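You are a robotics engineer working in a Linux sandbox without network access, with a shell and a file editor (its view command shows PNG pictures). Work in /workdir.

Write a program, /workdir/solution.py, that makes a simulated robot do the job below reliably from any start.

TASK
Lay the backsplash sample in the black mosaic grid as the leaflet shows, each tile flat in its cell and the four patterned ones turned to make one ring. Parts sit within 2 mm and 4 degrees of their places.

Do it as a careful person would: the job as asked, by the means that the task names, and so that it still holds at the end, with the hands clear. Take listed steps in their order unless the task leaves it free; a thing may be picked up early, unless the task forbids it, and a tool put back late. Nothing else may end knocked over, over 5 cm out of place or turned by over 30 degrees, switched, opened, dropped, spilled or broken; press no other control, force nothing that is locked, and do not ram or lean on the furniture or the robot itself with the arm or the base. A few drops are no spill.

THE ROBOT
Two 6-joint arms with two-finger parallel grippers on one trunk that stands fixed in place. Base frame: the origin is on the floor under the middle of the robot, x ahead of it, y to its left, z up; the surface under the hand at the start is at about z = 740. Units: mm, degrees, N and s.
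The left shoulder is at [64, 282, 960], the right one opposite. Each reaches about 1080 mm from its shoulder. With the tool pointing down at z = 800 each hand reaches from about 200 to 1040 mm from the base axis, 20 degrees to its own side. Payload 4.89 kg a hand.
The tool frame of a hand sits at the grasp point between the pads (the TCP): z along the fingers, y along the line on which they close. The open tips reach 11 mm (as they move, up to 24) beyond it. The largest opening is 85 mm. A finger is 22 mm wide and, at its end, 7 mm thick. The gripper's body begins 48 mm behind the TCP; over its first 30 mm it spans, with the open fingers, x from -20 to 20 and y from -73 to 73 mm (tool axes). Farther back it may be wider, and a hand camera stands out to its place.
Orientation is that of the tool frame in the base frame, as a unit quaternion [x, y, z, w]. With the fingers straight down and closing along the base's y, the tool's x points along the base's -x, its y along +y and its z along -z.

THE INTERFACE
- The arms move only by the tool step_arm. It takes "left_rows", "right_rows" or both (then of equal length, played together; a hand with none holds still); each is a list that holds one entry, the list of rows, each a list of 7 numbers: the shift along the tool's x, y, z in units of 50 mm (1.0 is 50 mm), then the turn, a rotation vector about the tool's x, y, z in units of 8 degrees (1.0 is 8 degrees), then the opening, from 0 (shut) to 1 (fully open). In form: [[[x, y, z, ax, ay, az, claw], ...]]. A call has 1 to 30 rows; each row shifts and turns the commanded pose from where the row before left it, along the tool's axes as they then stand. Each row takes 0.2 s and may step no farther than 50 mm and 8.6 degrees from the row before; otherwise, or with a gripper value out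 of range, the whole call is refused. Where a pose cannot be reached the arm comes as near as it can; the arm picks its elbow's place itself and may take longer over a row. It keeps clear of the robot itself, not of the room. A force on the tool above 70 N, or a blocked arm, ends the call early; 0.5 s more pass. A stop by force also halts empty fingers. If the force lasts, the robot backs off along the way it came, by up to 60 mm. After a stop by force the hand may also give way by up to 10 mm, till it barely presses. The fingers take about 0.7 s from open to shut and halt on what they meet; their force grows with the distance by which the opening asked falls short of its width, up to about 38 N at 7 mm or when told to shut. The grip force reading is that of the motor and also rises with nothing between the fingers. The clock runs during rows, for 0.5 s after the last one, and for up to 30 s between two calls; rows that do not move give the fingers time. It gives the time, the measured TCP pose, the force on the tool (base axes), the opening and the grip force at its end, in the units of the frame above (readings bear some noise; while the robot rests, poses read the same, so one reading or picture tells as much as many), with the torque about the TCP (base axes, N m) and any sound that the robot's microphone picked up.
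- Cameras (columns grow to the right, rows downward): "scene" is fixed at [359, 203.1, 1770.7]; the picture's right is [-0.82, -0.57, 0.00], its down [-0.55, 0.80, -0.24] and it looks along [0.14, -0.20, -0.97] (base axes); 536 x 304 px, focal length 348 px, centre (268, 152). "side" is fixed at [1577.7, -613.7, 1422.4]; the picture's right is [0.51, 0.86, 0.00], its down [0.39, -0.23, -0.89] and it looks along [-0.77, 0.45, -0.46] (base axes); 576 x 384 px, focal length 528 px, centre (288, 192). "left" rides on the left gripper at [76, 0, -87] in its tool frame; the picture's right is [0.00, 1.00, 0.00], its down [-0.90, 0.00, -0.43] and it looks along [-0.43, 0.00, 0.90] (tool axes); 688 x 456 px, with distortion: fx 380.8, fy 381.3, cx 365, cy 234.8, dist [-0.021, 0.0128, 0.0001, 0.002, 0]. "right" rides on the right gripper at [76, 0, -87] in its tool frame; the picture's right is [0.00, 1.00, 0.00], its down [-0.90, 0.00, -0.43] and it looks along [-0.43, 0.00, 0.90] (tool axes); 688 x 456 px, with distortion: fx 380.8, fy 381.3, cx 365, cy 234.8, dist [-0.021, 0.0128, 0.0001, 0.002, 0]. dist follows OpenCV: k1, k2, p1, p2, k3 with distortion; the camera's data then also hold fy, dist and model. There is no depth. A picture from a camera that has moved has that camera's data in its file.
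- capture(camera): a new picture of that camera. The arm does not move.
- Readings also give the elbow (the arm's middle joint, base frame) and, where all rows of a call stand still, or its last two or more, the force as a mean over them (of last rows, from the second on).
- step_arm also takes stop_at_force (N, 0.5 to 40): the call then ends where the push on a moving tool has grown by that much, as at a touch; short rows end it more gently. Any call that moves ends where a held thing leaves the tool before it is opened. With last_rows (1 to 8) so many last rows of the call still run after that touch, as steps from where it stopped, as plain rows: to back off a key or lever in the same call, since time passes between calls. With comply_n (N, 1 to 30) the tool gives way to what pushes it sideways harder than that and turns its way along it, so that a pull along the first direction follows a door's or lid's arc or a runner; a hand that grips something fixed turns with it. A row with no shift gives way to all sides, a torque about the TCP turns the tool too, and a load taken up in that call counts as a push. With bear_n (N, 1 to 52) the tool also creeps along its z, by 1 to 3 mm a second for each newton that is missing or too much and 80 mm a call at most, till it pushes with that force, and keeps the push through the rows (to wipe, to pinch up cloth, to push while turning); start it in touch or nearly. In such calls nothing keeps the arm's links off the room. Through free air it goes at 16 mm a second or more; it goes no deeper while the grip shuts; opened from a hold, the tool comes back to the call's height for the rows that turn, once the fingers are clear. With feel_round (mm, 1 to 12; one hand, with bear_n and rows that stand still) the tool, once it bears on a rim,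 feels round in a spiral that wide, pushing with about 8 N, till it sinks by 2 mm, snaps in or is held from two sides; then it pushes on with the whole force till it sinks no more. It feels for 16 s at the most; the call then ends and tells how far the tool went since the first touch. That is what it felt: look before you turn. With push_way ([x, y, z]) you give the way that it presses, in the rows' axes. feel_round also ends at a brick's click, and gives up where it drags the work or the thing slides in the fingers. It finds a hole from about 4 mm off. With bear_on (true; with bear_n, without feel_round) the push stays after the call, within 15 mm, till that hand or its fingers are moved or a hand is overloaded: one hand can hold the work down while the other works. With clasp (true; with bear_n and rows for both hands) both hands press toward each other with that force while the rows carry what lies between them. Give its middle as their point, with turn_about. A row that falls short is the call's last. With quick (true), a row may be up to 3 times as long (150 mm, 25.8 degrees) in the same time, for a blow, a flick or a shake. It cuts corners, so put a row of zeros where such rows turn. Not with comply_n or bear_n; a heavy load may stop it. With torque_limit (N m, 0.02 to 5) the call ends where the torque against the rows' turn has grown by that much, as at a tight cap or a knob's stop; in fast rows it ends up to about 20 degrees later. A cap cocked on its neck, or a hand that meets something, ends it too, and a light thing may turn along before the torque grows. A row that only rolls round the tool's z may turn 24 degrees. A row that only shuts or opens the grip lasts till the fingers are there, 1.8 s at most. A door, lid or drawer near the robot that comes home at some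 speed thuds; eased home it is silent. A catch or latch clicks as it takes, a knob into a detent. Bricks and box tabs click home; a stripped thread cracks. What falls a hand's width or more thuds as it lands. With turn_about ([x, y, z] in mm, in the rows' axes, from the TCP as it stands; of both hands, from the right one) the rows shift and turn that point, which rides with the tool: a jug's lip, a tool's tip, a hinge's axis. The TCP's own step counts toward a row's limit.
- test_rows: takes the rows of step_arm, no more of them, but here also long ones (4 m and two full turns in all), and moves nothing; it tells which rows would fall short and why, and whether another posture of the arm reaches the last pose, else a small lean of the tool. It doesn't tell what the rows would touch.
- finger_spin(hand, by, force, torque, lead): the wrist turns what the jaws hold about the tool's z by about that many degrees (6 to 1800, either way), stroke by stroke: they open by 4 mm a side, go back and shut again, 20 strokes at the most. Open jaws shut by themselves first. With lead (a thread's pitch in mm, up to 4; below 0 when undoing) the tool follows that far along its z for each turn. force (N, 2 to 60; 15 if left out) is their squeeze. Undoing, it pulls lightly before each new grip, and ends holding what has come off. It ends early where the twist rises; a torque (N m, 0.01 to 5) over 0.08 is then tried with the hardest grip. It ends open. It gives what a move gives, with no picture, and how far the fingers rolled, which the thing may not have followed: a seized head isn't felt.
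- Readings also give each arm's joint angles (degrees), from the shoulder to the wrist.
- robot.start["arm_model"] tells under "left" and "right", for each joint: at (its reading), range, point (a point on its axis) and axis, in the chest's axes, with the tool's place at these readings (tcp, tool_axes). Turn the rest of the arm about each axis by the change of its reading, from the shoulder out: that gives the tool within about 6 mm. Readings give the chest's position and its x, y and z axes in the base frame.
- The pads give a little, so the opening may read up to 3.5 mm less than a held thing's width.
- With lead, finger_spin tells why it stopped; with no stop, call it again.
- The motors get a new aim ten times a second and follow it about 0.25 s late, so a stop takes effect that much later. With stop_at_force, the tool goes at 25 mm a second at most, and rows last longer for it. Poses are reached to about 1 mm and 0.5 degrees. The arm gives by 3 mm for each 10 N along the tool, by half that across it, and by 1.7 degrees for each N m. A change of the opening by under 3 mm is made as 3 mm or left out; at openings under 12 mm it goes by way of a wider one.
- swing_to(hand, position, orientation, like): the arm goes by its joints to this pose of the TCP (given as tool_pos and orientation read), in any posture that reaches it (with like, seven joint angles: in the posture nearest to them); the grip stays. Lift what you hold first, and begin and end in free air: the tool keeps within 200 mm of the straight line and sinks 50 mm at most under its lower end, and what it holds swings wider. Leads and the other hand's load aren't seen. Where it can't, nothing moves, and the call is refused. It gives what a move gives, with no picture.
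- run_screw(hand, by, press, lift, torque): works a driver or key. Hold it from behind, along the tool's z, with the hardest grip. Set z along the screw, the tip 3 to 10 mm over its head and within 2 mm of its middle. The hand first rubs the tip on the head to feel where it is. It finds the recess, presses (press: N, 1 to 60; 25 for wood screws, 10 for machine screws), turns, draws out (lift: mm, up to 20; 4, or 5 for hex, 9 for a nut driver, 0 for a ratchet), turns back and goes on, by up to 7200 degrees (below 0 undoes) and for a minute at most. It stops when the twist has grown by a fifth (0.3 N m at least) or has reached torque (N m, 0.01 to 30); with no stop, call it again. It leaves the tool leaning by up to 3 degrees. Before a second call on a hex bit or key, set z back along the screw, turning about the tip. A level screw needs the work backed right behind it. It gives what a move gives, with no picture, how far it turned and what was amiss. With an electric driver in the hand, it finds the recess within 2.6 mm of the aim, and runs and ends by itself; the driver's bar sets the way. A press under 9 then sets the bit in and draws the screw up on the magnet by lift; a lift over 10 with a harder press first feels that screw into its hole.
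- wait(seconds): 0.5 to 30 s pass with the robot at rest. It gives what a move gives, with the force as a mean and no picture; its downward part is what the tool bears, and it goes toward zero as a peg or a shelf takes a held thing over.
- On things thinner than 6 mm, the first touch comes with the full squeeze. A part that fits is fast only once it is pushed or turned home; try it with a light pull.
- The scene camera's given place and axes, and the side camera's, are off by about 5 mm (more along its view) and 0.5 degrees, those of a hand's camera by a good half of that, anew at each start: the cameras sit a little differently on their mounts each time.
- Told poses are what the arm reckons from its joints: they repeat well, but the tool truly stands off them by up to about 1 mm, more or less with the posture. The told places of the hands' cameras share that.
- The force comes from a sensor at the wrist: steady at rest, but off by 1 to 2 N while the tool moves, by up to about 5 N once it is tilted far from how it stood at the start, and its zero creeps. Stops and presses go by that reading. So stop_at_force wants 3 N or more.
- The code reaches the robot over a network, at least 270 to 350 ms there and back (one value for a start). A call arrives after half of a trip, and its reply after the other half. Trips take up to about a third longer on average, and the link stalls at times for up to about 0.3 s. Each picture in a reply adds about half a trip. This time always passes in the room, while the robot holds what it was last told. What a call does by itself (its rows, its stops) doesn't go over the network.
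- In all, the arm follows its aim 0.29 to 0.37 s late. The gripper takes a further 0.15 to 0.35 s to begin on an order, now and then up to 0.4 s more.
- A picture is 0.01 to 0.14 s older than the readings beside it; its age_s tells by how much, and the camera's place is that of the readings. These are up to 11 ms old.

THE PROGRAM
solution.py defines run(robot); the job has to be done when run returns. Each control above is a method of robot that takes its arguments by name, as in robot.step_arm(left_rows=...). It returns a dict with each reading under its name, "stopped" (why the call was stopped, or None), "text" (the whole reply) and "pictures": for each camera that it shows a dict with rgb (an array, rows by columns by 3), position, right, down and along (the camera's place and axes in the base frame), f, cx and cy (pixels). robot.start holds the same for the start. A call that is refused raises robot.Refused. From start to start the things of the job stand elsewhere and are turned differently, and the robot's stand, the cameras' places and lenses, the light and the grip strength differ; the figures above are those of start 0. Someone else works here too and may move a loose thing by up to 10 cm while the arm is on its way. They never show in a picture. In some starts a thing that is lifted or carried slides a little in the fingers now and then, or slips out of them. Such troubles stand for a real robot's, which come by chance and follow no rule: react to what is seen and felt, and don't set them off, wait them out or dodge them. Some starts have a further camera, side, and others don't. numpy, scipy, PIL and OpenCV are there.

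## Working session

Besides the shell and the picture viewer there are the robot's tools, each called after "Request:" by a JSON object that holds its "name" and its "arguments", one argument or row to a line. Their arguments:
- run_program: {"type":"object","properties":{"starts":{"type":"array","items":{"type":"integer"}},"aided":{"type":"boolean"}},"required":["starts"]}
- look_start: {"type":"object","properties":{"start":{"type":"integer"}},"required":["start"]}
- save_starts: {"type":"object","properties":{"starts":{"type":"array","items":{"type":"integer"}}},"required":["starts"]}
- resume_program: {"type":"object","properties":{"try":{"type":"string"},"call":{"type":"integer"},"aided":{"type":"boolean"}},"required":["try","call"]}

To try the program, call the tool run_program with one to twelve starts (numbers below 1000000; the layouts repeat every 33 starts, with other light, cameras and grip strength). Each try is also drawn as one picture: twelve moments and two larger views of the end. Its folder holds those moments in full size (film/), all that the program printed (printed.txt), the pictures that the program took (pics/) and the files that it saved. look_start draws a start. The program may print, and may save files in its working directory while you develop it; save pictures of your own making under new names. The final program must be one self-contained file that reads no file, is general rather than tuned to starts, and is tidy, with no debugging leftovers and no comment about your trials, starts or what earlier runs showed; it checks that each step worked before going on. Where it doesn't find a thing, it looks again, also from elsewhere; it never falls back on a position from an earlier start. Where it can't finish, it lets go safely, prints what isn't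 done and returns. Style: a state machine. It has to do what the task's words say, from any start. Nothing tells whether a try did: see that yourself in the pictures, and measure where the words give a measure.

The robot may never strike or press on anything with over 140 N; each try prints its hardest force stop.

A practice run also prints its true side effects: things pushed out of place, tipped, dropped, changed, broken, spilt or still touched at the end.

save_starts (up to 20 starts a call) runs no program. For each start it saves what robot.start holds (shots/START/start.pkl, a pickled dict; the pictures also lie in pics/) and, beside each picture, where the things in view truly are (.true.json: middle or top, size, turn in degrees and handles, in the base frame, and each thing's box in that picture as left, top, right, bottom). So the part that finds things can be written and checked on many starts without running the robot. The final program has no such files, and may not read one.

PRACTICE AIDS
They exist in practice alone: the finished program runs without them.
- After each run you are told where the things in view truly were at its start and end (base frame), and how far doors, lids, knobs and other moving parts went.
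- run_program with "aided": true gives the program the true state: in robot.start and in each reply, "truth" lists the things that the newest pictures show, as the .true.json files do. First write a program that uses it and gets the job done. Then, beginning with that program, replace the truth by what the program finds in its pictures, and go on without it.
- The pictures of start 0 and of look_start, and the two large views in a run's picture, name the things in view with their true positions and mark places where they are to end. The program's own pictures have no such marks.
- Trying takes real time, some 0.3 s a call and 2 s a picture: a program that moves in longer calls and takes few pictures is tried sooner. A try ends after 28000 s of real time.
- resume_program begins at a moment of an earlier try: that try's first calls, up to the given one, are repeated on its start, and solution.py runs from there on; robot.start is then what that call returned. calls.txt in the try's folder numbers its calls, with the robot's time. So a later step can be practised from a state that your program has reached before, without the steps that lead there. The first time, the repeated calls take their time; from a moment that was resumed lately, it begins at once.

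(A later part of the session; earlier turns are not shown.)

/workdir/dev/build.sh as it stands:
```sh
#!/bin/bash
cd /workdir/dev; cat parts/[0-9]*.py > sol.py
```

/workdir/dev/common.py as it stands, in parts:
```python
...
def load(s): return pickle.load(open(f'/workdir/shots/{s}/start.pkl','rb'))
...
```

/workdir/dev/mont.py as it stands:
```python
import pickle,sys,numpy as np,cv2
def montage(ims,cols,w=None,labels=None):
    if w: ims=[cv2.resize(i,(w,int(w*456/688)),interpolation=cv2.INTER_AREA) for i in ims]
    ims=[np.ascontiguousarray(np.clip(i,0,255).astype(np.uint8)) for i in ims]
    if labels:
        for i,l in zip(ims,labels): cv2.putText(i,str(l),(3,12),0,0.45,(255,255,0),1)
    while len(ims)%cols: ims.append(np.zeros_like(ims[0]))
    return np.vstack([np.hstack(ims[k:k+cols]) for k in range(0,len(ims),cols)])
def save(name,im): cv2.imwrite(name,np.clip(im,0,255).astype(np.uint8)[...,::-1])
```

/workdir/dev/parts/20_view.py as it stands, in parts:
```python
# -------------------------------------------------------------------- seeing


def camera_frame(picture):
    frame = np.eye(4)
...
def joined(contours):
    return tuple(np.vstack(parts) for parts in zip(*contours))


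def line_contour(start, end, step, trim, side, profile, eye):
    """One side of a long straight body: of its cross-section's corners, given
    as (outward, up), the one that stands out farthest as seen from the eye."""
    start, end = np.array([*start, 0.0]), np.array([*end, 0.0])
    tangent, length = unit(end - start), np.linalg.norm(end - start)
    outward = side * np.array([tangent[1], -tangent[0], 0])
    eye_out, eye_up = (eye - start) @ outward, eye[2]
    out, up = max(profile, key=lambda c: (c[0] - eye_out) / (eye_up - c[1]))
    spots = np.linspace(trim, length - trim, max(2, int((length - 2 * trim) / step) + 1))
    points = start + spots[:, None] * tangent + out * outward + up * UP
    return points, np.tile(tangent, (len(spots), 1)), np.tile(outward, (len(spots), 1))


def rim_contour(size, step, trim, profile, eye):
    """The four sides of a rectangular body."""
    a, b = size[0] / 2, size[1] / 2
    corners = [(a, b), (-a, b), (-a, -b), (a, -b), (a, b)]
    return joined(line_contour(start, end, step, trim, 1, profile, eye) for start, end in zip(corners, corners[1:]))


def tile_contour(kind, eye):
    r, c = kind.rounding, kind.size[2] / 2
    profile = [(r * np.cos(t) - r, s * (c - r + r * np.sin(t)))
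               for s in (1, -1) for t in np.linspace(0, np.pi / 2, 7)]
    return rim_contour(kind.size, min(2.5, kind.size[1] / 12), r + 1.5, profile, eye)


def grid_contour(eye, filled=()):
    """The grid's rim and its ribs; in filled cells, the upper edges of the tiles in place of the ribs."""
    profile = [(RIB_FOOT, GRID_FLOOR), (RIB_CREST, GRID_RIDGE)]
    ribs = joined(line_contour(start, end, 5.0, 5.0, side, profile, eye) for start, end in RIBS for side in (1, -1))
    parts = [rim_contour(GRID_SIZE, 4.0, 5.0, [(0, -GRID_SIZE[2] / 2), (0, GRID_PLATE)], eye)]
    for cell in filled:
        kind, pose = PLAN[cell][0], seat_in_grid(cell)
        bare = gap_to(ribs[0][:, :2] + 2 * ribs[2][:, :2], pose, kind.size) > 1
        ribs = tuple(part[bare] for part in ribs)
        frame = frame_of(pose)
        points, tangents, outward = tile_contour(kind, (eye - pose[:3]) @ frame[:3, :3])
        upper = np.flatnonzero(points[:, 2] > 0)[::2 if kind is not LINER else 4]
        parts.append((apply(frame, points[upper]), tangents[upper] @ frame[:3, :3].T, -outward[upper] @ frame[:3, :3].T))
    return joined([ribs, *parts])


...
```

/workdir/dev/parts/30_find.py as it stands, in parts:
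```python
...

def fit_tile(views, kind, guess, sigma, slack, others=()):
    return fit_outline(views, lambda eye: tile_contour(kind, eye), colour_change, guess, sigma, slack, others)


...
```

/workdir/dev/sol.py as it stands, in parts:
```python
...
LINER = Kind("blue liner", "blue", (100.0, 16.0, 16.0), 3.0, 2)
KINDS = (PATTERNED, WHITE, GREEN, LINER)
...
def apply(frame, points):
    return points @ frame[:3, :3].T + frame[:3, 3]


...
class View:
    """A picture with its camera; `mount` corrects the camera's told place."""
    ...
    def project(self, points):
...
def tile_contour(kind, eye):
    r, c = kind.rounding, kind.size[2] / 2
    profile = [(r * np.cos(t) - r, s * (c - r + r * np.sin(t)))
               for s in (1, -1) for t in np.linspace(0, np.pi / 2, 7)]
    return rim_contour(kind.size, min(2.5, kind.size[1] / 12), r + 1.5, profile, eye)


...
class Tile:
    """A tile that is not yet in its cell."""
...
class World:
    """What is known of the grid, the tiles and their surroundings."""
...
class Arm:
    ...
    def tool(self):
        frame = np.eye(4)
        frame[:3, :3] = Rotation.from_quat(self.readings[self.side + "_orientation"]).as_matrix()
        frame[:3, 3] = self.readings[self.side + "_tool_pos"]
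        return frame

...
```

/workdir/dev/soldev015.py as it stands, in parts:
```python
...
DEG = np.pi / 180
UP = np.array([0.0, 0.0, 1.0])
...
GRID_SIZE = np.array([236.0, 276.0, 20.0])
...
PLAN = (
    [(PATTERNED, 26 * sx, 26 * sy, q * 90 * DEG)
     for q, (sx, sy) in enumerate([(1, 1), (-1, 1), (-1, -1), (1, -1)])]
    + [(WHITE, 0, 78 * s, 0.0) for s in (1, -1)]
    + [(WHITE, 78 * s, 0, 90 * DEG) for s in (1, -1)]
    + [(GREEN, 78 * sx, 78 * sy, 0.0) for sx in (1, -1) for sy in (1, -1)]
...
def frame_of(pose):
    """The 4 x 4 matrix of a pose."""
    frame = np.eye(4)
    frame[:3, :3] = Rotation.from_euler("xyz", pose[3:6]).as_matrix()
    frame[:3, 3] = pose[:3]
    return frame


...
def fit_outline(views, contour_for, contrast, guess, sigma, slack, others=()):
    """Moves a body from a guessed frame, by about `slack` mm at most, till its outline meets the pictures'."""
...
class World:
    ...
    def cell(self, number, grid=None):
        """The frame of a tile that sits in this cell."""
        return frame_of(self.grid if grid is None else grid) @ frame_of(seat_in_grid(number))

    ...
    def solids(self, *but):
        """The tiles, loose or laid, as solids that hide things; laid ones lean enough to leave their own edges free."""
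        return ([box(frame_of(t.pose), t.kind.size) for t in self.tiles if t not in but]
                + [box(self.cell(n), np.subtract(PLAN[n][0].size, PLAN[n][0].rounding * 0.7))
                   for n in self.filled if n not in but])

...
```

```bash
cd /workdir/dev; cat > ds.py <<'E'
import pickle,glob,numpy as np,cv2
import sol as S
from sol import *
from mont import *
KN={k.name:k for k in KINDS}
def samples(what=None,pat='*'):
    for f in sorted(glob.glob(f'cache/d_{pat}.pkl')):
        for e in pickle.load(open(f,'rb')):
            if what in (None,e['what']):
                e['run']=f.split('start')[1][:-4]; yield e
def view(e):
    v=e['view']; return View(v['picture'],tool=v['tool'],width=v['width'],bench=v['bench'])
def world(e):
    w=World(None,e['grid']); w.filled=set(e['filled']); w.tiles=[Tile(KN[n],p,1) for n,p in e['tiles']]; return w
def truth(e,name,xyz,most=15):
    c=[t for t in e['truth'] or [] if name in t['name']]
    t=min(c,key=lambda t:np.linalg.norm(np.array(t['centre'])-xyz),default=None)
    return t if t and np.linalg.norm(np.array(t['centre'])-xyz)<most else None
def crop(v,pts,draw=(),k=3,m=25):
    px=v.project(pts); lo=np.maximum(px.min(0)-m,0).astype(int); hi=np.minimum(px.max(0)+m,v.grey.shape[::-1]).astype(int)
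    im=cv2.resize(v.rgb[lo[1]:hi[1],lo[0]:hi[0]].clip(0,255).astype(np.uint8),None,fx=k,fy=k,interpolation=cv2.INTER_CUBIC)
    for P,c in draw:
        for p in P: cv2.circle(im,tuple(np.round((p-lo+.5)*k-.5).astype(int)),1,c,-1)
    return im
def corners(frame,size):
    return apply(frame,np.array(list(itertools.product(*[(-s/2,s/2) for s in size]))))
E
cat > t1.py <<'E'
from ds import *
ims=[];labs=[]
for e in samples('held'):
    if e['kind']!='blue liner': continue
    v=view(e); F=v.tool@e['out']; t=truth(e,e['kind'],F[:3,3])
    if not t: continue
    err=(F[:3,3]-t['centre'])@v.tool[:3,:3]
    if abs(err[0])<2.2 and len(ims)>1: continue
    eye=(v.eye-F[:3,3])@F[:3,:3]; P=apply(F,tile_contour(LINER,eye)[0])
    G=F.copy(); G[:3,3]=t['centre']; Q=apply(G,tile_contour(LINER,eye)[0])
    im=crop(v,corners(F,LINER.size),[(v.project(P)[::3],(255,0,0)),(v.project(Q)[::3],(0,255,0))],3)
    im=(255*(im/255.)**0.6).astype(np.uint8)
    pad=np.zeros((1000,340,3),np.uint8); h,w=min(im.shape[0],1000),min(im.shape[1],340); pad[:h,:w]=im[:h,:w]
    ims.append(pad); labs.append(f"{e['run']} {e['call']} {np.round(err,1)}"); print(labs[-1],np.round(e['out'][:3,3],1),np.round(e['held'][:3,3],1))
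save('o.png',montage(ims[:5],5,340,labs))
E
./build.sh; python3 t1.py
```

```text
2 182 [-0.9  1.3  3.2] [ 0.5 -0.7 27.5] [ 0.2  0.  24.5]
2 301 [0.7 0.1 0.7] [ 2.   0.6 24.9] [ 0.1  0.  24. ]
2 322 [-4.8  0.4  2.3] [-23.1   0.6  27.1] [-21.6   0.   24.8]
21 490 [ 6.7 -1.   0.5] [10.2  1.  25.6] [ 0.6  0.  25.4]
21 493 [ 5.6 -0.2  0.6] [ 8.7  1.2 25.9] [10.2  1.  25.6]
3 389 [3.8 0.6 0.5] [ 5.7  0.6 23.8] [ 0.6  0.  24. ]
30 297 [-2.6 -0.7  3. ] [ 1.   0.3 27.6] [ 0.8  0.  25.1]
4 330 [-2.8 -0.5  0.3] [ 0.2 -0.1 25.2] [ 0.3  0.  25. ]
6 374 [-4.6 -1.9  2. ] [-3.7 -0.4 26.9] [ 0.   0.  25.1]
```

View /workdir/dev/o.png

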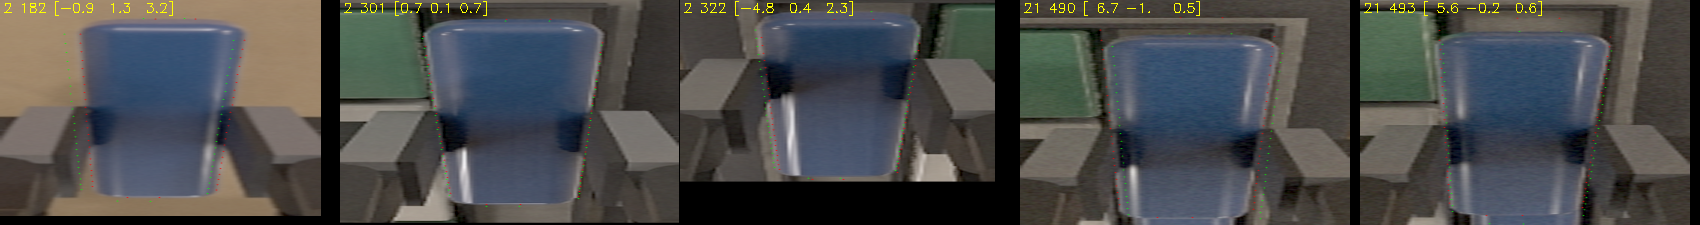

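```bash
cd /workdir/dev; cat mont.py; sed -i "s/^save('o.png'.*/cv2.imwrite('o.png',np.hstack([ims[k] for k in (2,3,5,7,8)])[...,::-1])/" t1.py; sed -i 's/\[::3\]//g' t1.py; python3 t1.py >/dev/null
```

```text
import pickle,sys,numpy as np,cv2
def montage(ims,cols,w=None,labels=None):
    if w: ims=[cv2.resize(i,(w,int(w*456/688)),interpolation=cv2.INTER_AREA) for i in ims]
    ims=[np.ascontiguousarray(np.clip(i,0,255).astype(np.uint8)) for i in ims]
    if labels:
        for i,l in zip(ims,labels): cv2.putText(i,str(l),(3,12),0,0.45,(255,255,0),1)
    while len(ims)%cols: ims.append(np.zeros_like(ims[0]))
    return np.vstack([np.hstack(ims[k:k+cols]) for k in range(0,len(ims),cols)])
def save(name,im): cv2.imwrite(name,np.clip(im,0,255).astype(np.uint8)[...,::-1])
```

View /workdir/dev/o.png

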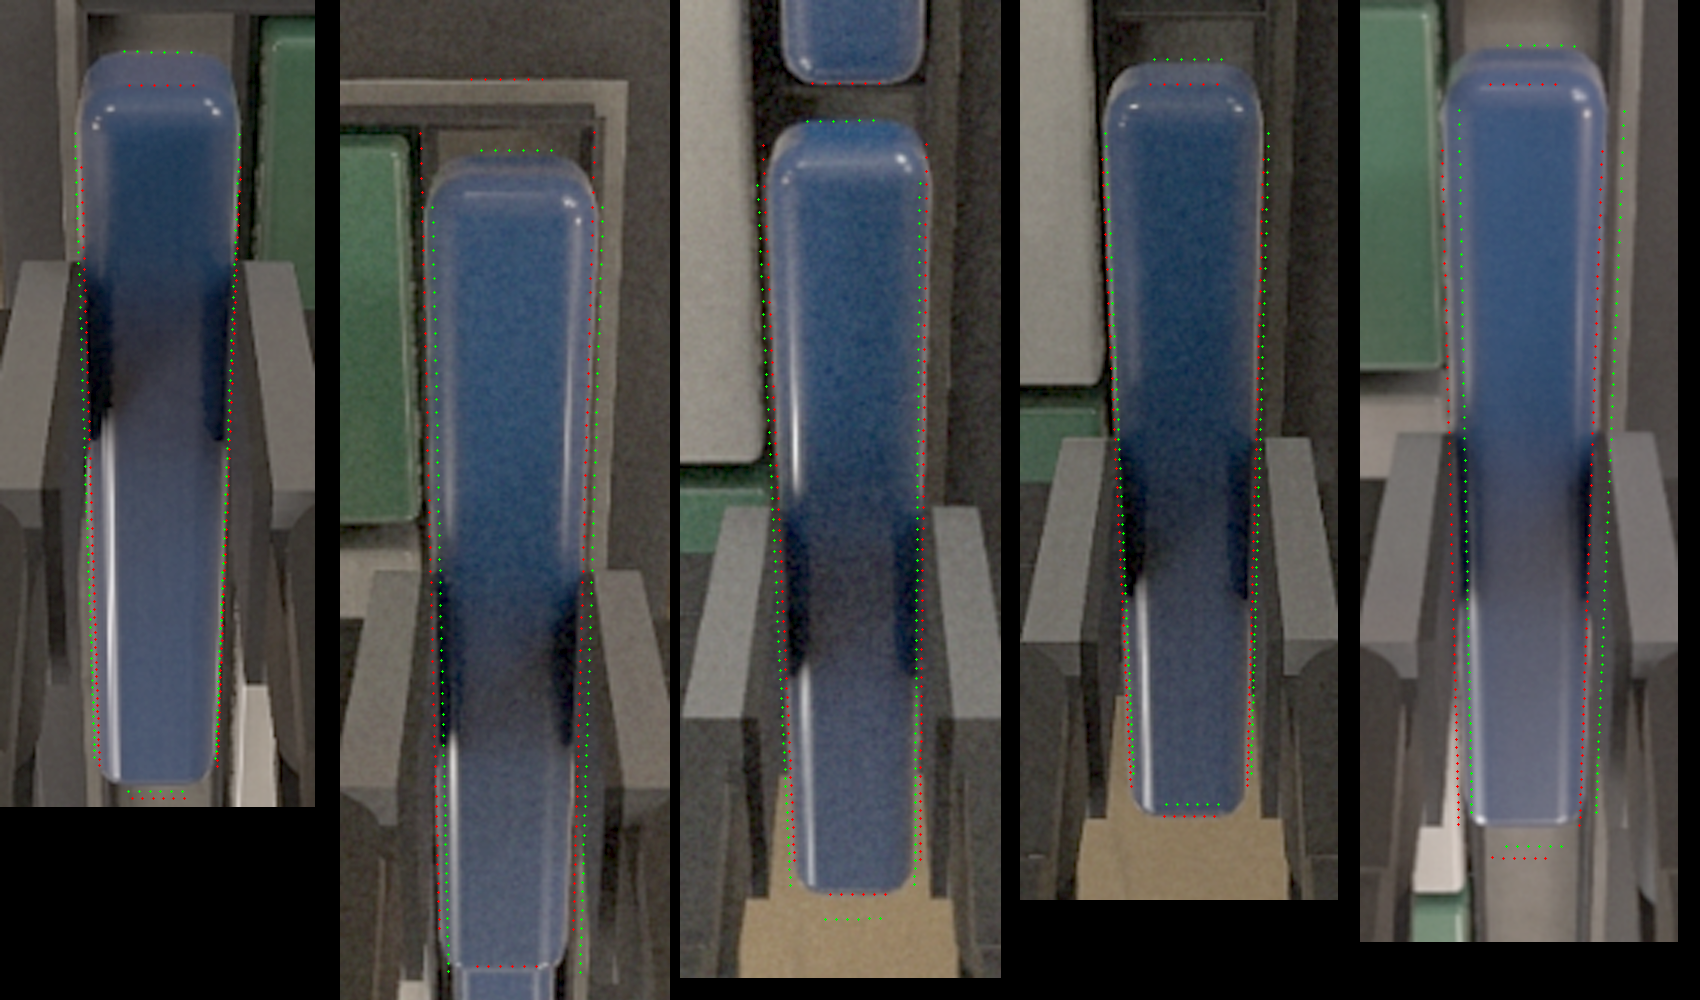

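```bash
cd /workdir/dev; cat > t2.py <<'E'
from ds import *
import collections
R=collections.defaultdict(list)
for e in samples('held'):
    v=view(e); F=v.tool@e['out']; N=v.tool@e['held']; t=truth(e,e['kind'],F[:3,3])
    if not t: continue
    err=(F[:3,3]-t['centre'])@v.tool[:3,:3]; nom=(N[:3,3]-t['centre'])@v.tool[:3,:3]
    tl=np.degrees(np.arccos(min(1,F[2,2])))
    R[e['kind']].append(np.r_[err,nom,tl,t['tilt']])
    if np.abs(nom).max()>2 or t['tilt']>1: print(e['run'],e['call'],e['kind'],'nom',np.round(nom,1),'fit',np.round(err,1),round(tl,1),t['tilt'])
for k,r in R.items():
    r=np.array(r); print(k,len(r),'mean',np.round(r.mean(0),2),'sd',np.round(r.std(0),2),'max',np.round(np.abs(r).max(0),1))
E
python3 t2.py
```

```text
2 57 patterned nom [-2.7  2.1 -0.3] fit [-0.3  1.4  0.4] 0.6 0
2 74 patterned nom [-3.1  2.2 -0.3] fit [-0.3  1.6  0.5] 0.3 0
2 231 green nom [-0.4  2.3  0.1] fit [-0.6  1.7  0.9] 0.6 0
2 322 blue liner nom [-3.2 -0.3 -0. ] fit [-4.8  0.4  2.3] 0.4 0
2 342 blue liner nom [-1.2  2.3  0. ] fit [-0.3  1.3  1.2] 0.6 0
21 143 patterned nom [-3.7  0.2  0.5] fit [-0.6 -0.2  0.7] 0.7 0
21 490 blue liner nom [-2.9 -2.   0.3] fit [ 6.7 -1.   0.5] 6.1 0
21 493 blue liner nom [ 7.2 -0.5  0.3] fit [ 5.6 -0.2  0.6] 0.2 6
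21 499 blue liner nom [ 6.3 -0.4  0.7] fit [ 0.4 -0.5  1. ] 0.8 5
21 505 blue liner nom [-0.1  0.1  1.1] fit [-0.2  0.1  1.9] 1.1 4
28 59 patterned nom [ 0.3  2.3 -0.3] fit [-0.3  1.4  0.2] 0.3 0
28 194 long white nom [2.1 1.1 1.1] fit [1.1 0.1 0.6] 0.5 1
28 332 blue liner nom [ 2.4 -0.4 -0.4] fit [-0.3  0.3  2.1] 0.8 0
28 352 blue liner nom [-2.1 -1.3  0.8] fit [-1.5 -1.   2.6] 1.5 0
3 277 green nom [ 2.2 -0.8  1. ] fit [0.1 0.  1.7] 0.3 0
3 334 blue liner nom [-2.8  0.6  0.4] fit [-1.8  0.3  2.6] 0.7 1
30 149 long white nom [-1.  -1.  -3.6] fit [-0.1 -0.2  0.7] 0.4 0
30 297 blue liner nom [-2.8 -1.1  0.5] fit [-2.6 -0.7  3. ] 0.4 0
4 330 blue liner nom [-2.7 -0.3  0.1] fit [-2.8 -0.5  0.3] 3.4 1
4 385 blue liner nom [-4.4 -0.8  0.1] fit [-0.1  0.  -0.3] 1.3 0
8 113 patterned nom [-2.6  0.4 -0.5] fit [-1.1  0.1 -0.2] 0.4 0
8 148 long white nom [-2.2  1.5 -0.4] fit [-0.1  1.2 -0.2] 0.3 0
8 337 blue liner nom [-4.3  0.5 -0. ] fit [-1.5  0.3  0.3] 1.0 0
patterned 33 mean [-0.07  0.08  0.69 -0.18  0.19  0.11  0.33  0.09] sd [0.6  0.71 0.4  1.39 0.98 0.37 0.22 0.29] max [1.1 1.6 1.4 3.7 2.3 0.8 1.  1. ]
long white 33 mean [-0.01  0.1   0.52 -0.13  0.14 -0.07  0.29  0.15] sd [0.53 0.7  0.37 0.93 0.93 0.73 0.17 0.36] max [1.1 1.7 1.3 2.2 1.9 3.6 0.8 1. ]
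blue liner 29 mean [-0.3  -0.05  1.24 -0.83 -0.01  0.23  1.36  0.79] sd [2.39 0.74 1.16 2.51 1.   0.37 1.14 1.52] max [6.7 1.9 3.2 7.2 2.3 1.1 6.1 6. ]
green 33 mean [-0.05  0.17  0.84  0.21 -0.01  0.18  0.41  0.06] sd [0.63 0.66 0.39 1.09 0.92 0.39 0.21 0.24] max [1.3 1.7 1.9 2.2 2.3 1.  0.9 1. ]
```

```bash
cd /workdir/dev; cat > t3.py <<'E'
from ds import *
# colour profiles along the liner's middle line across both ends and across the sides
ims=[]
for e in samples('held'):
    if e['kind']!='blue liner': continue
    v=view(e); F=v.tool@e['out']
    g=cv2.GaussianBlur(v.rgb,(0,0),0.6); r,gg,b=g[...,0],g[...,1],g[...,2]
    d=(b-np.maximum(r,gg))/(b+np.maximum(r,gg)+20)
    c=v.project(F[:3,3]); x=int(c[0]); 
    a=np.clip(v.rgb[:,x-45:x+45]*1.3,0,255); bl=np.clip(128+d[:,x-45:x+45]*700,0,255)
    ims.append(np.hstack([a,np.dstack([bl]*3)])[:400])
ims=ims[::2][:18]
while len(ims)<18: ims.append(ims[0]*0)
save('o.png',np.vstack([np.hstack(ims[:9]),np.hstack(ims[9:])]))
E
python3 t3.py
```

```text
(no output)
```

View /workdir/dev/o.png

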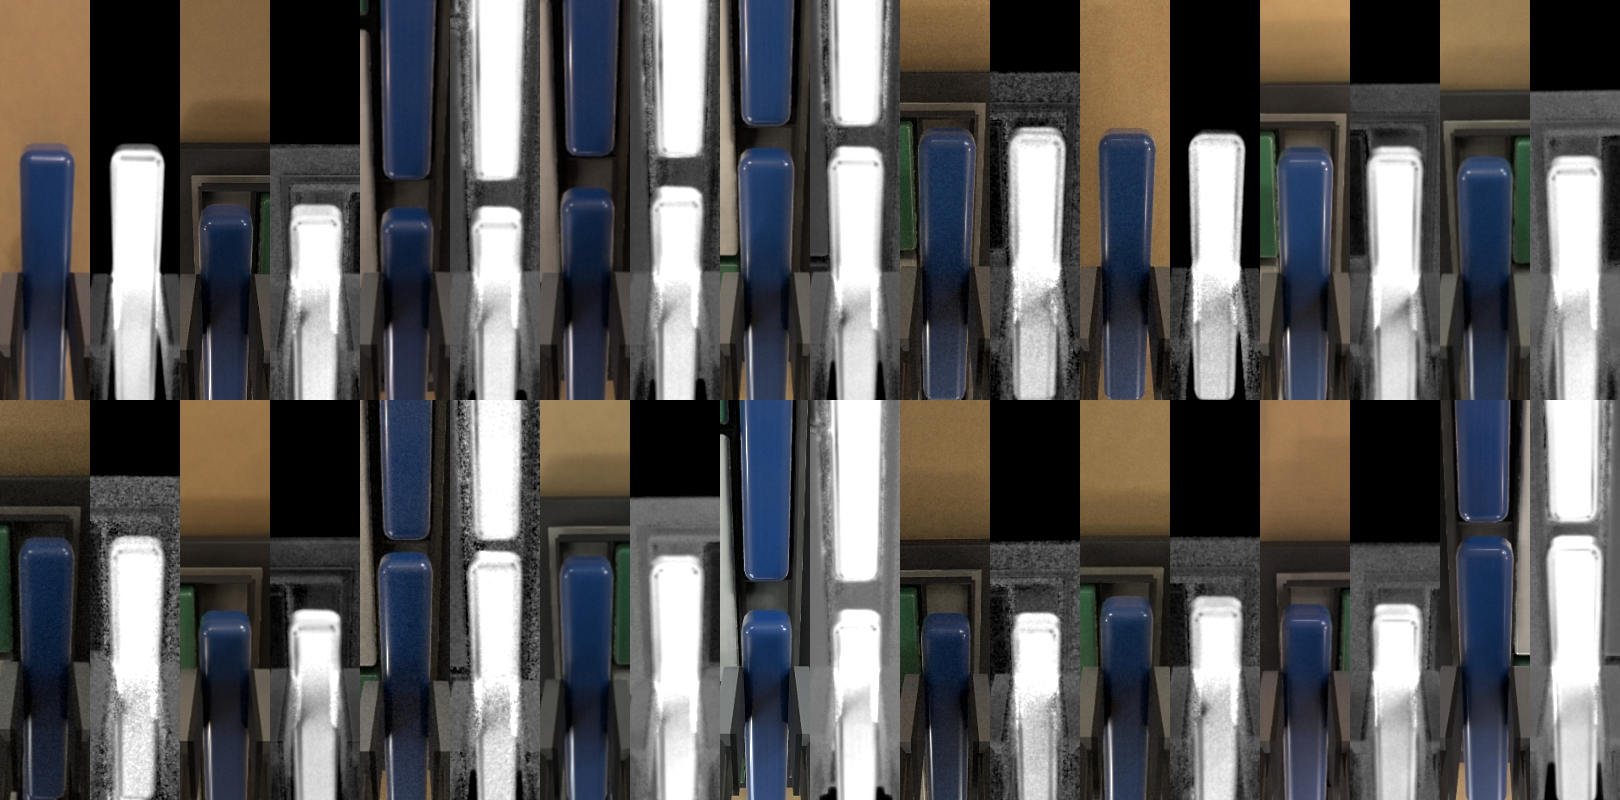

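```bash
cd /workdir/dev; cat > t4.py <<'E'
from ds import *
from dataclasses import replace
E=[e for e in samples('held') if e['kind']=='blue liner']
def mk(mid,w):
    def blue(rgb):
        o=rgb[...,:2].max(-1); return np.tanh(((rgb[...,2]-o)/(rgb[...,2]+o+20)-mid)/w)
    return lambda i,o:(blue(i)-blue(o))/0.6
for mid,w,r,inset,sz,sp in [(0.03,0.1,3,0,1,3),(0.03,0.1,3,0.3,1,3),(0.03,0.1,3,0.5,1,3),(0.03,0.1,3.5,0.3,1,3),(0.0,0.1,3,0.3,1,3),(0.0,0.15,3,0.3,1,3),(0.0,0.1,3,0.3,0.2,0.5),(0.0,0.1,3,0.15,0.2,0.5),(0.0,0.1,3,0.3,0.1,0.2)]:
    K=replace(LINER,rounding=r,size=tuple(np.array(LINER.size)-2*inset)); R=[]
    for e in E:
        v=view(e); N=v.tool@e['held']; t=truth(e,e['kind'],(v.tool@e['out'])[:3,3])
        if not t or t['tilt']>1: continue
        best=None
        for slide in (0,4,-4):
            f=fit_outline([v],lambda eye:tile_contour(K,eye),mk(mid,w),N@frame_of([slide,0,0,0,0,0]),[5,1,sz,0.4*DEG,sp*DEG,0.6*DEG],2.5)
            if best is None or f.share>best.share+0.02: best=f
        F=best.frame; R.append(np.r_[(F[:3,3]-t['centre'])@v.tool[:3,:3],np.degrees(v.tool[:3,0]@F[:3,2]),best.share])
    R=np.array(R); print(mid,w,r,inset,sz,sp,'mean',np.round(R.mean(0),2),'sd',np.round(R.std(0),2),'max',np.round(np.abs(R).max(0),1)[:4],R[:,4].min().round(2))
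E
python3 t4.py
```

```text
0.03 0.1 3 0 1 3 mean [-0.46 -0.02  2.07  1.38  0.85] sd [1.12 0.75 0.93 2.49 0.1 ] max [3.4 1.5 3.6 7.2] 0.66
0.03 0.1 3 0.3 1 3 mean [-0.27  0.03  0.77 -0.51  0.92] sd [1.65 0.74 0.98 1.04 0.07] max [5.7 1.7 3.4 3.5] 0.72
0.03 0.1 3 0.5 1 3 mean [ 0.49  0.04 -0.68 -1.69  0.92] sd [1.57 0.76 1.04 1.56 0.08] max [4.5 1.8 2.8 5.9] 0.68
0.03 0.1 3.5 0.3 1 3 mean [-0.13  0.03  0.48 -0.56  0.92] sd [1.74 0.74 0.99 1.15 0.07] max [5.6 1.7 3.  4. ] 0.71
0.0 0.1 3 0.3 1 3 mean [ 0.28  0.04 -0.34 -1.47  0.92] sd [1.44 0.76 1.22 1.21 0.08] max [4.3 1.8 3.1 5.6] 0.74
0.0 0.15 3 0.3 1 3 mean [ 0.37  0.02 -0.01 -0.85  0.73] sd [0.81 0.79 0.73 1.16 0.22] max [2.3 1.8 2.7 3.7] 0.22
0.0 0.1 3 0.3 0.2 0.5 mean [ 0.27  0.02  0.15 -0.16  0.85] sd [0.71 0.74 0.34 0.37 0.15] max [1.7 1.7 0.8 0.8] 0.54
0.0 0.1 3 0.15 0.2 0.5 mean [ 0.09  0.02  0.25 -0.23  0.85] sd [0.7  0.73 0.35 0.36 0.13] max [1.8 1.6 0.9 1. ] 0.59
0.0 0.1 3 0.3 0.1 0.2 mean [ 0.26  0.02  0.18 -0.04  0.84] sd [0.7  0.73 0.34 0.23 0.15] max [1.6 1.7 0.8 0.5] 0.54
```

```bash
cd /workdir/dev; python3 - <<'E'
import re
p='parts/20_view.py'; s=open(p).read()
s=s.replace('''def line_contour(start, end, step, trim, side, profile, eye):''','''def line_contour(start, end, count, trim, side, profile, eye):''')
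s=s.replace('''    spots = np.linspace(trim, length - trim, max(2, int((length - 2 * trim) / step) + 1))
    points = start + spots[:, None] * tangent + out * outward + up * UP
    return points, np.tile(tangent, (len(spots), 1)), np.tile(outward, (len(spots), 1))''','''    points = start + np.linspace(trim, length - trim, count)[:, None] * tangent + out * outward + up * UP
    return points, np.tile(tangent, (count, 1)), np.tile(outward, (count, 1))''')
s=s.replace('''def rim_contour(size, step, trim, profile, eye):''','''def rim_contour(size, count, trim, profile, eye):''')
s=s.replace("line_contour(start, end, step, trim, 1, profile, eye)","line_contour(start, end, count, trim, 1, profile, eye)")
s=s.replace('''    r, c = kind.rounding, kind.size[2] / 2
    profile = [(r * np.cos(t) - r, s * (c - r + r * np.sin(t)))
               for s in (1, -1) for t in np.linspace(0, np.pi / 2, 7)]
    return rim_contour(kind.size, min(2.5, kind.size[1] / 12), r + 1.5, profile, eye)''','''    r, c = kind.rounding, kind.size[2] / 2
    profile = [(r * np.cos(t) - r - GLINT, s * (c - r + r * np.sin(t)))
               for s in (1, -1) for t in np.linspace(0, np.pi / 2, 7)]
    return rim_contour(kind.size, 8 if kind is LINER else 18, r + 1.5, profile, eye)''')
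s=s.replace('''    ribs = joined(line_contour(start, end, 5.0, 5.0, side, profile, eye) for start, end in RIBS for side in (1, -1))
    parts = [rim_contour(GRID_SIZE, 4.0, 5.0,''','''    ribs = joined(line_contour(start, end, int(np.hypot(*np.subtract(end, start)) / 5) - 1, 5.0, side, profile, eye)
                  for start, end in RIBS for side in (1, -1))
    parts = [rim_contour(GRID_SIZE, 62, 5.0,''')
s=s.replace("[::2 if kind is not LINER else 4]","[::1 if kind is LINER else 2]")
s=s.replace('''# -------------------------------------------------------------------- seeing
''','''# -------------------------------------------------------------------- seeing

GLINT = 0.2     # a glazed tile mirrors its surroundings this far in from its outline
''')
open(p,'w').write(s)
p='parts/30_find.py'; s=open(p).read()
s=s.replace('''def fit_tile(views, kind, guess, sigma, slack, others=()):
    return fit_outline(views, lambda eye: tile_contour(kind, eye), colour_change, guess, sigma, slack, others)''','''def blue_to_other(inner, outer):
    def blueness(rgb):
        rest = rgb[..., :2].max(-1)
        return np.tanh(10 * (rgb[..., 2] - rest) / (rgb[..., 2] + rest + 20))

    return (blueness(inner) - blueness(outer)) / 0.45


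def fit_tile(views, kind, guess, sigma, slack, others=()):
    contrast = blue_to_other if kind is LINER else colour_change
    return fit_outline(views, lambda eye: tile_contour(kind, eye), contrast, guess, sigma, slack, others)''')
open(p,'w').write(s)
E
./build.sh; cat > t4.py <<'E'
from ds import *
import sys
rng=np.random.default_rng(0)
for kind in KINDS[::-1][:int(sys.argv[1])]:
  E=[e for e in samples('held') if e['kind']==kind.name]
  for sz,sp in [(1,3),(0.5,1.5),(0.3,1)]:
   for pert in (0,1):
    R=[]
    for e in E:
        v=view(e); sq=frame_of([0,0,0,0,0,e['quarter']*90*DEG]); N=v.tool@e['held']@sq; t=truth(e,e['kind'],(v.tool@e['out'])[:3,3])
        if not t or t['tilt']>1: continue
        N=N@frame_of(pert*rng.uniform(-1,1,6)*[5,0,2,0,4*DEG,0])
        best=None
        for slide in (0,4,-4,9,-9):
            f=fit_tile([v],kind,N@frame_of([slide,0,0,0,0,0]),[5,1,sz,0.4*DEG,sp*DEG,0.6*DEG],2.5)
            if best is None or f.share>best.share+0.02: best=f
        F=best.frame; R.append(np.r_[(F[:3,3]-t['centre'])@v.tool[:3,:3],np.degrees(v.tool[:3,0]@F[:3,2]),best.share])
    R=np.array(R); print(kind.name,sz,sp,pert,'mean',np.round(R.mean(0),2),'sd',np.round(R.std(0),2),'max',np.round(np.abs(R).max(0),1)[:4],R[:,4].min().round(2))
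E
python3 t4.py 4
```

```text
blue liner 1 3 0 mean [ 0.11  0.04  0.28 -0.57  0.88] sd [0.68 0.72 0.37 0.74 0.15] max [1.5 1.7 1.  3.2] 0.54
blue liner 1 3 1 mean [ 0.18  0.06 -0.   -0.37  0.82] sd [0.82 0.79 1.31 1.87 0.2 ] max [1.6 2.  2.4 4.1] 0.44
blue liner 0.5 1.5 0 mean [ 0.12  0.07  0.25 -0.56  0.87] sd [0.67 0.78 0.34 0.72 0.15] max [1.5 1.8 0.9 3.2] 0.54
blue liner 0.5 1.5 1 mean [ 0.35  0.02  0.07 -0.71  0.85] sd [1.04 0.74 1.09 1.67 0.16] max [3.7 1.7 2.2 3.7] 0.54
blue liner 0.3 1 0 mean [ 0.12  0.08  0.23 -0.44  0.85] sd [0.7  0.8  0.34 0.48 0.17] max [1.8 2.  0.8 1.3] 0.48
blue liner 0.3 1 1 mean [0.28 0.08 0.01 0.28 0.76] sd [1.31 0.76 1.16 1.92 0.19] max [5.3 1.8 2.6 4. ] 0.48
green 1 3 0 mean [ 0.44  0.18  0.18 -0.02  0.99] sd [0.64 0.65 0.45 0.44 0.02] max [1.8 1.8 1.3 0.9] 0.93
green 1 3 1 mean [0.24 0.12 0.5  0.34 0.98] sd [0.9  0.71 0.99 1.19 0.03] max [1.8 1.8 2.7 3.2] 0.89
green 0.5 1.5 0 mean [ 0.44  0.18  0.17 -0.03  0.99] sd [0.62 0.64 0.36 0.39 0.02] max [1.8 1.8 1.1 0.9] 0.93
green 0.5 1.5 1 mean [0.39 0.13 0.28 0.03 0.96] sd [0.83 0.75 1.08 1.28 0.04] max [2.1 2.2 2.3 2.7] 0.89
green 0.3 1 0 mean [ 0.45  0.18  0.17 -0.03  0.98] sd [0.6  0.64 0.34 0.39 0.03] max [1.7 1.8 1.  0.8] 0.89
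green 0.3 1 1 mean [0.12 0.19 0.67 0.23 0.91] sd [1.22 0.72 1.03 2.15 0.12] max [3.2 1.8 2.3 6.8] 0.55
long white 1 3 0 mean [ 0.44  0.09 -0.24 -0.09  0.94] sd [0.53 0.71 0.48 0.34 0.05] max [1.6 1.7 2.  1.5] 0.85
long white 1 3 1 mean [ 0.42  0.06 -0.46  0.14  0.91] sd [1.05 0.73 1.13 1.19 0.09] max [4.3 1.7 5.1 5. ] 0.68
long white 0.5 1.5 0 mean [ 0.44  0.08 -0.24 -0.1   0.94] sd [0.54 0.72 0.62 0.45 0.05] max [1.5 1.6 3.1 2.4] 0.82
long white 0.5 1.5 1 mean [ 0.28  0.01 -0.36  0.09  0.89] sd [1.05 0.8  1.22 1.27 0.11] max [3.4 1.7 5.4 3.6] 0.57
long white 0.3 1 0 mean [ 0.41  0.07 -0.17 -0.05  0.94] sd [0.53 0.72 0.67 0.48 0.06] max [1.6 1.6 3.3 2.5] 0.77
long white 0.3 1 1 mean [0.03 0.   0.15 0.5  0.83] sd [1.69 0.78 1.26 1.64 0.11] max [4.3 1.9 4.3 4.5] 0.57
patterned 1 3 0 mean [0.34 0.07 0.15 0.45 0.98] sd [0.67 0.75 0.46 0.48 0.03] max [1.6 1.6 1.6 1.9] 0.91
patterned 1 3 1 mean [0.31 0.08 0.19 0.52 0.98] sd [0.78 0.71 0.71 0.6  0.03] max [1.7 1.6 2.4 2.4] 0.91
patterned 0.5 1.5 0 mean [0.39 0.07 0.08 0.36 0.97] sd [0.59 0.72 0.39 0.33 0.03] max [1.5 1.6 0.8 1.1] 0.91
patterned 0.5 1.5 1 mean [0.16 0.1  0.31 0.39 0.95] sd [1.   0.78 0.89 1.48 0.04] max [3.9 1.7 2.1 5.9] 0.82
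patterned 0.3 1 0 mean [0.39 0.08 0.08 0.33 0.97] sd [0.58 0.72 0.37 0.31 0.03] max [1.5 1.6 0.7 0.9] 0.91
patterned 0.3 1 1 mean [ 0.13  0.1  -0.02  0.76  0.9 ] sd [1.17 0.74 1.1  1.46 0.12] max [3.3 1.7 2.4 4.2] 0.57
```

```bash
cd /workdir/dev; python3 - <<'E'
p='parts/20_view.py'; s=open(p).read()
s=s.replace("GLINT = 0.2     # a glazed tile mirrors its surroundings this far in from its outline","GLINT = 0.07    # the share of a tile's rounded edge that only mirrors its surroundings")
s=s.replace("r * np.cos(t) - r - GLINT,","r * (np.cos(t) - 1 - GLINT),")
open(p,'w').write(s)
E
./build.sh; cat > t5.py <<'E'
from ds import *
R=[]
for e in samples('held'):
    if e['kind']!='blue liner': continue
    v=view(e); N=v.tool@e['held']; best=None
    for slide in (0,4,-4,9,-9):
        f=fit_tile([v],LINER,N@frame_of([slide,0,0,0,0,0]),[5,1,1,0.4*DEG,3*DEG,0.6*DEG],2.5)
        if best is None or f.share>best.share+0.02: best=f
    F=best.frame; eye=(v.eye-F[:3,3])@F[:3,:3]; P=apply(F,tile_contour(LINER,eye)[0])
    im=crop(v,corners(F,LINER.size),[(v.project(P),(255,0,0)),(best.edges[0].found,(0,255,0))],3)
    im=(255*(im/255.)**0.6).astype(np.uint8)
    pad=np.zeros((1000,340,3),np.uint8); h,w=min(im.shape[0],1000),min(im.shape[1],340); pad[:h,:w]=im[:h,:w]
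    R.append((best.share,e['run'],e['call'],pad))
R.sort(key=lambda r:r[0]); print([(round(r[0],2),r[1],r[2]) for r in R])
cv2.imwrite('o.png',np.hstack([r[3] for r in R[:10:2]])[...,::-1])
E
python3 t5.py
```

```text
[(0.54, '30', 317), (0.62, '21', 490), (0.62, '21', 493), (0.62, '21', 499), (0.62, '21', 505), (0.62, '28', 467), (0.62, '8', 356), (0.64, '21', 523), (0.67, '2', 342), (0.67, '28', 352), (0.68, '4', 385), (0.79, '2', 395), (0.85, '2', 373), (0.88, '2', 182), (0.91, '2', 379), (0.92, '3', 351), (0.92, '30', 336), (0.92, '4', 366), (0.92, '21', 359), (0.92, '28', 332), (0.92, '3', 334), (0.96, '3', 389), (0.96, '30', 297), (0.96, '6', 391), (1.0, '2', 301), (1.0, '2', 322), (1.0, '21', 307), (1.0, '21', 324), (1.0, '28', 312), (1.0, '3', 370), (1.0, '30', 374), (1.0, '4', 330), (1.0, '4', 347), (1.0, '6', 374), (1.0, '6', 410), (1.0, '6', 428), (1.0, '8', 311), (1.0, '8', 337), (1.0, '8', 385)]
```

View /workdir/dev/o.png

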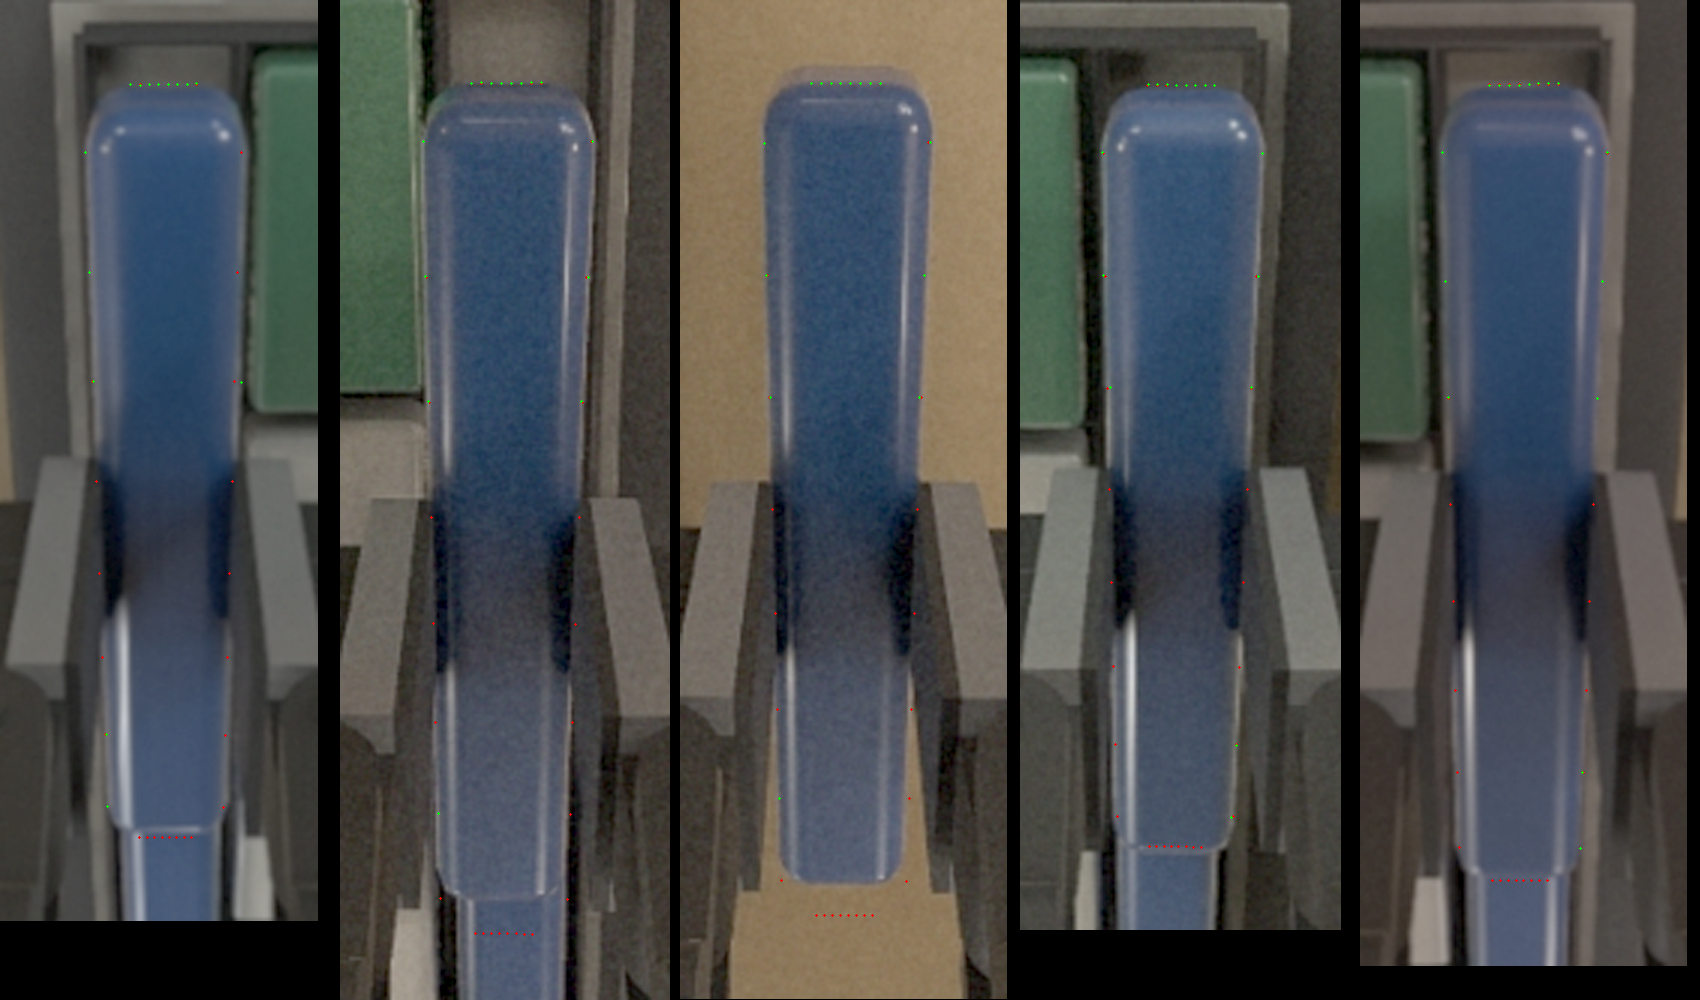

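```bash
cd /workdir/dev; cat > t6.py <<'E'
from ds import *
import collections
R=collections.defaultdict(list)
for e in samples('laid'):
    v=view(e); w=world(e); c=e['cell']; kind=PLAN[c][0]; best=None
    f=fit_tile([v],kind,w.cell(c),[4,4,0.01,1e-4,1e-4,4*DEG],4.5,w.solids(c))
    off=np.abs(apply(frame_of(f.shift),corners(np.eye(4),kind.size))-corners(np.eye(4),kind.size))[:,:2].max()
    sh=(f.frame[:3,3]-w.cell(c)[:3,3])@v.tool[:3,:3]
    R[kind.name].append([*sh[:2],f.shift[5]/DEG,off,f.share])
    if off>1.2 or f.share<0.75: print(e['run'],e['call'],c,np.round(R[kind.name][-1],2))
for k,r in R.items():
    r=np.array(r); print(k,len(r),'mean',np.round(r.mean(0),2),'sd',np.round(r.std(0),2))
E
python3 t6.py
```

```text
2 80 2 [-2.21  0.24 -0.18  2.29  0.65]
2 97 0 [-1.96  0.43  0.05  1.98  0.65]
2 116 1 [ 1.61  0.08 -0.34  1.76  0.7 ]
2 237 10 [-2.09 -0.02 -0.25  2.2   0.75]
2 254 9 [ 1.35  0.45 -0.22  1.44  0.71]
2 271 11 [ 0.57  0.26 -0.32  0.71  0.74]
2 311 13 [ 1.69  0.19 -0.04  1.7   0.72]
2 328 12 [ 1.99 -0.4   0.01  1.99  0.72]
2 348 14 [1.81 1.21 0.34 1.87 0.56]
21 166 7 [-1.05 -0.18  0.44  1.23  0.75]
21 273 9 [-2.11 -0.22  0.06  2.14  0.76]
21 294 11 [-2.25 -0.    1.18  2.76  0.88]
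21 313 14 [ 1.6   0.87 -0.07  1.61  0.78]
21 331 12 [0.43 0.59 0.41 0.95 0.62]
21 365 15 [ 1.42 -0.79 -0.15  1.43  0.91]
21 530 13 [1.89 1.43 0.02 1.89 0.59]
28 113 3 [ 1.5   0.49 -0.73  1.81  0.56]
28 149 2 [ 0.14 -0.45 -0.36  0.6   0.71]
28 200 6 [-1.87 -0.22  0.2   1.96  0.81]
28 265 9 [-2.49 -0.09 -0.23  2.59  0.71]
28 319 12 [0.12 0.56 0.33 0.85 0.66]
28 341 15 [1.23 0.38 0.95 1.37 0.41]
28 358 13 [ 1.71 -0.85 -0.7   1.8   0.47]
28 473 14 [0.35 0.01 0.35 0.4  0.56]
3 103 2 [-2.04 -0.05 -0.19  2.12  0.64]
3 193 4 [-1.11 -0.2   0.37  1.27  0.75]
3 303 8 [ 1.29 -0.48  0.33  1.43  0.8 ]
3 340 12 [0.93 0.65 0.03 0.94 0.53]
3 378 14 [ 0.68 -0.39 -0.04  0.69  0.72]
30 121 0 [-0.46  0.24 -0.69  0.75  0.71]
30 155 7 [-1.56 -0.16 -0.21  1.65  0.68]
30 216 5 [-1.82 -0.38  0.    1.82  0.75]
30 233 10 [-2.22  0.18  0.47  2.41  0.75]
30 250 9 [-2.57 -0.18 -0.29  2.7   0.83]
30 269 11 [ 1.14  0.03 -0.11  1.19  0.72]
30 286 8 [-2.2   0.21  0.66  2.48  0.75]
30 306 14 [ 1.74  1.31 -0.38  1.8   0.5 ]
30 323 12 [ 2.07 -1.41  0.17  2.09  0.5 ]
30 345 13 [ 1.86  0.73 -0.57  1.94  0.47]
30 382 15 [-0.07  0.5   0.62  1.04  0.5 ]
4 190 5 [-1.27  0.29 -0.08  1.3   0.75]
4 248 7 [-1.46  0.19  0.24  1.56  0.75]
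4 265 10 [-2.52  0.24 -0.16  2.58  0.75]
4 282 8 [-1.77  0.1  -0.1   1.81  0.96]
4 336 15 [ 1.72 -0.24 -0.54  1.8   0.72]
4 353 14 [-0.01  1.25 -0.37  1.58  0.34]
4 391 13 [ 1.48 -0.69  0.2   1.51  0.62]
6 117 0 [-1.68  0.31  0.05  1.7   0.74]
6 243 8 [ 1.57  0.18 -0.03  1.58  0.89]
6 263 10 [-1.23  0.03 -0.1   1.27  0.75]
6 362 11 [1.22 0.73 0.13 1.28 0.81]
6 380 14 [ 4.65 -0.84 -0.33  4.7   0.69]
6 397 15 [ 0.53 -1.43 -0.07  1.49  0.53]
6 417 12 [1.52 1.6  0.11 1.7  0.78]
6 434 13 [-0.37 -0.28 -0.04  0.38  0.53]
8 182 5 [-1.74 -0.06 -0.04  1.76  0.76]
8 213 4 [-1.57 -0.36  0.23  1.66  0.69]
8 249 11 [1.19 0.49 0.23 1.29 0.97]
8 267 8 [ 1.37 -0.1   0.17  1.44  0.75]
8 317 12 [ 1.05  0.88 -0.6   1.41  0.69]
8 343 15 [-0.25  1.05 -0.07  1.11  0.5 ]
8 363 14 [ 0.84 -0.47 -0.92  1.28  0.59]
patterned 32 mean [-0.24 -0.   -0.06  0.73  0.86] sd [0.82 0.32 0.29 0.62 0.13]
long white 32 mean [-0.8   0.04  0.06  0.92  0.86] sd [0.56 0.27 0.17 0.49 0.12]
green 32 mean [-0.36  0.08  0.05  1.28  0.87] sd [1.35 0.32 0.33 0.81 0.11]
blue liner 32 mean [ 1.01  0.21 -0.05  1.43  0.64] sd [1.05 0.83 0.4  0.75 0.16]
```

```bash
cd /workdir/dev; cat > t7.py <<'E'
from ds import *
import sys
want=[tuple(a.split(':')) for a in sys.argv[1:]]; ims=[]
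for e in samples('laid'):
    if (e['run'],str(e['call'])) not in want: continue
    v=view(e); w=world(e); c=e['cell']; kind=PLAN[c][0]; F=w.cell(c)
    eye=(v.eye-F[:3,3])@F[:3,:3]; P=apply(F,tile_contour(kind,eye)[0])
    im=crop(v,corners(F,kind.size),[(v.project(P),(255,0,0))],3,18)
    im=(255*(im/255.)**0.7).astype(np.uint8)
    pad=np.zeros((720,480,3),np.uint8); h,w=min(im.shape[0],720),min(im.shape[1],480); pad[:h,:w]=im[:h,:w]; ims.append(pad)
while len(ims)%4: ims.append(ims[0]*0)
rows=[np.hstack(ims[k:k+4]) for k in range(0,len(ims),4)]
rows=[r[:np.flatnonzero(r.any((1,2)))[-1]+5] for r in rows]
cv2.imwrite('o.png',np.vstack(rows)[...,::-1])
E
python3 t7.py 2:80 2:116 2:237 2:254 30:323 4:353 4:190 6:380
```

```text
(no output)
```

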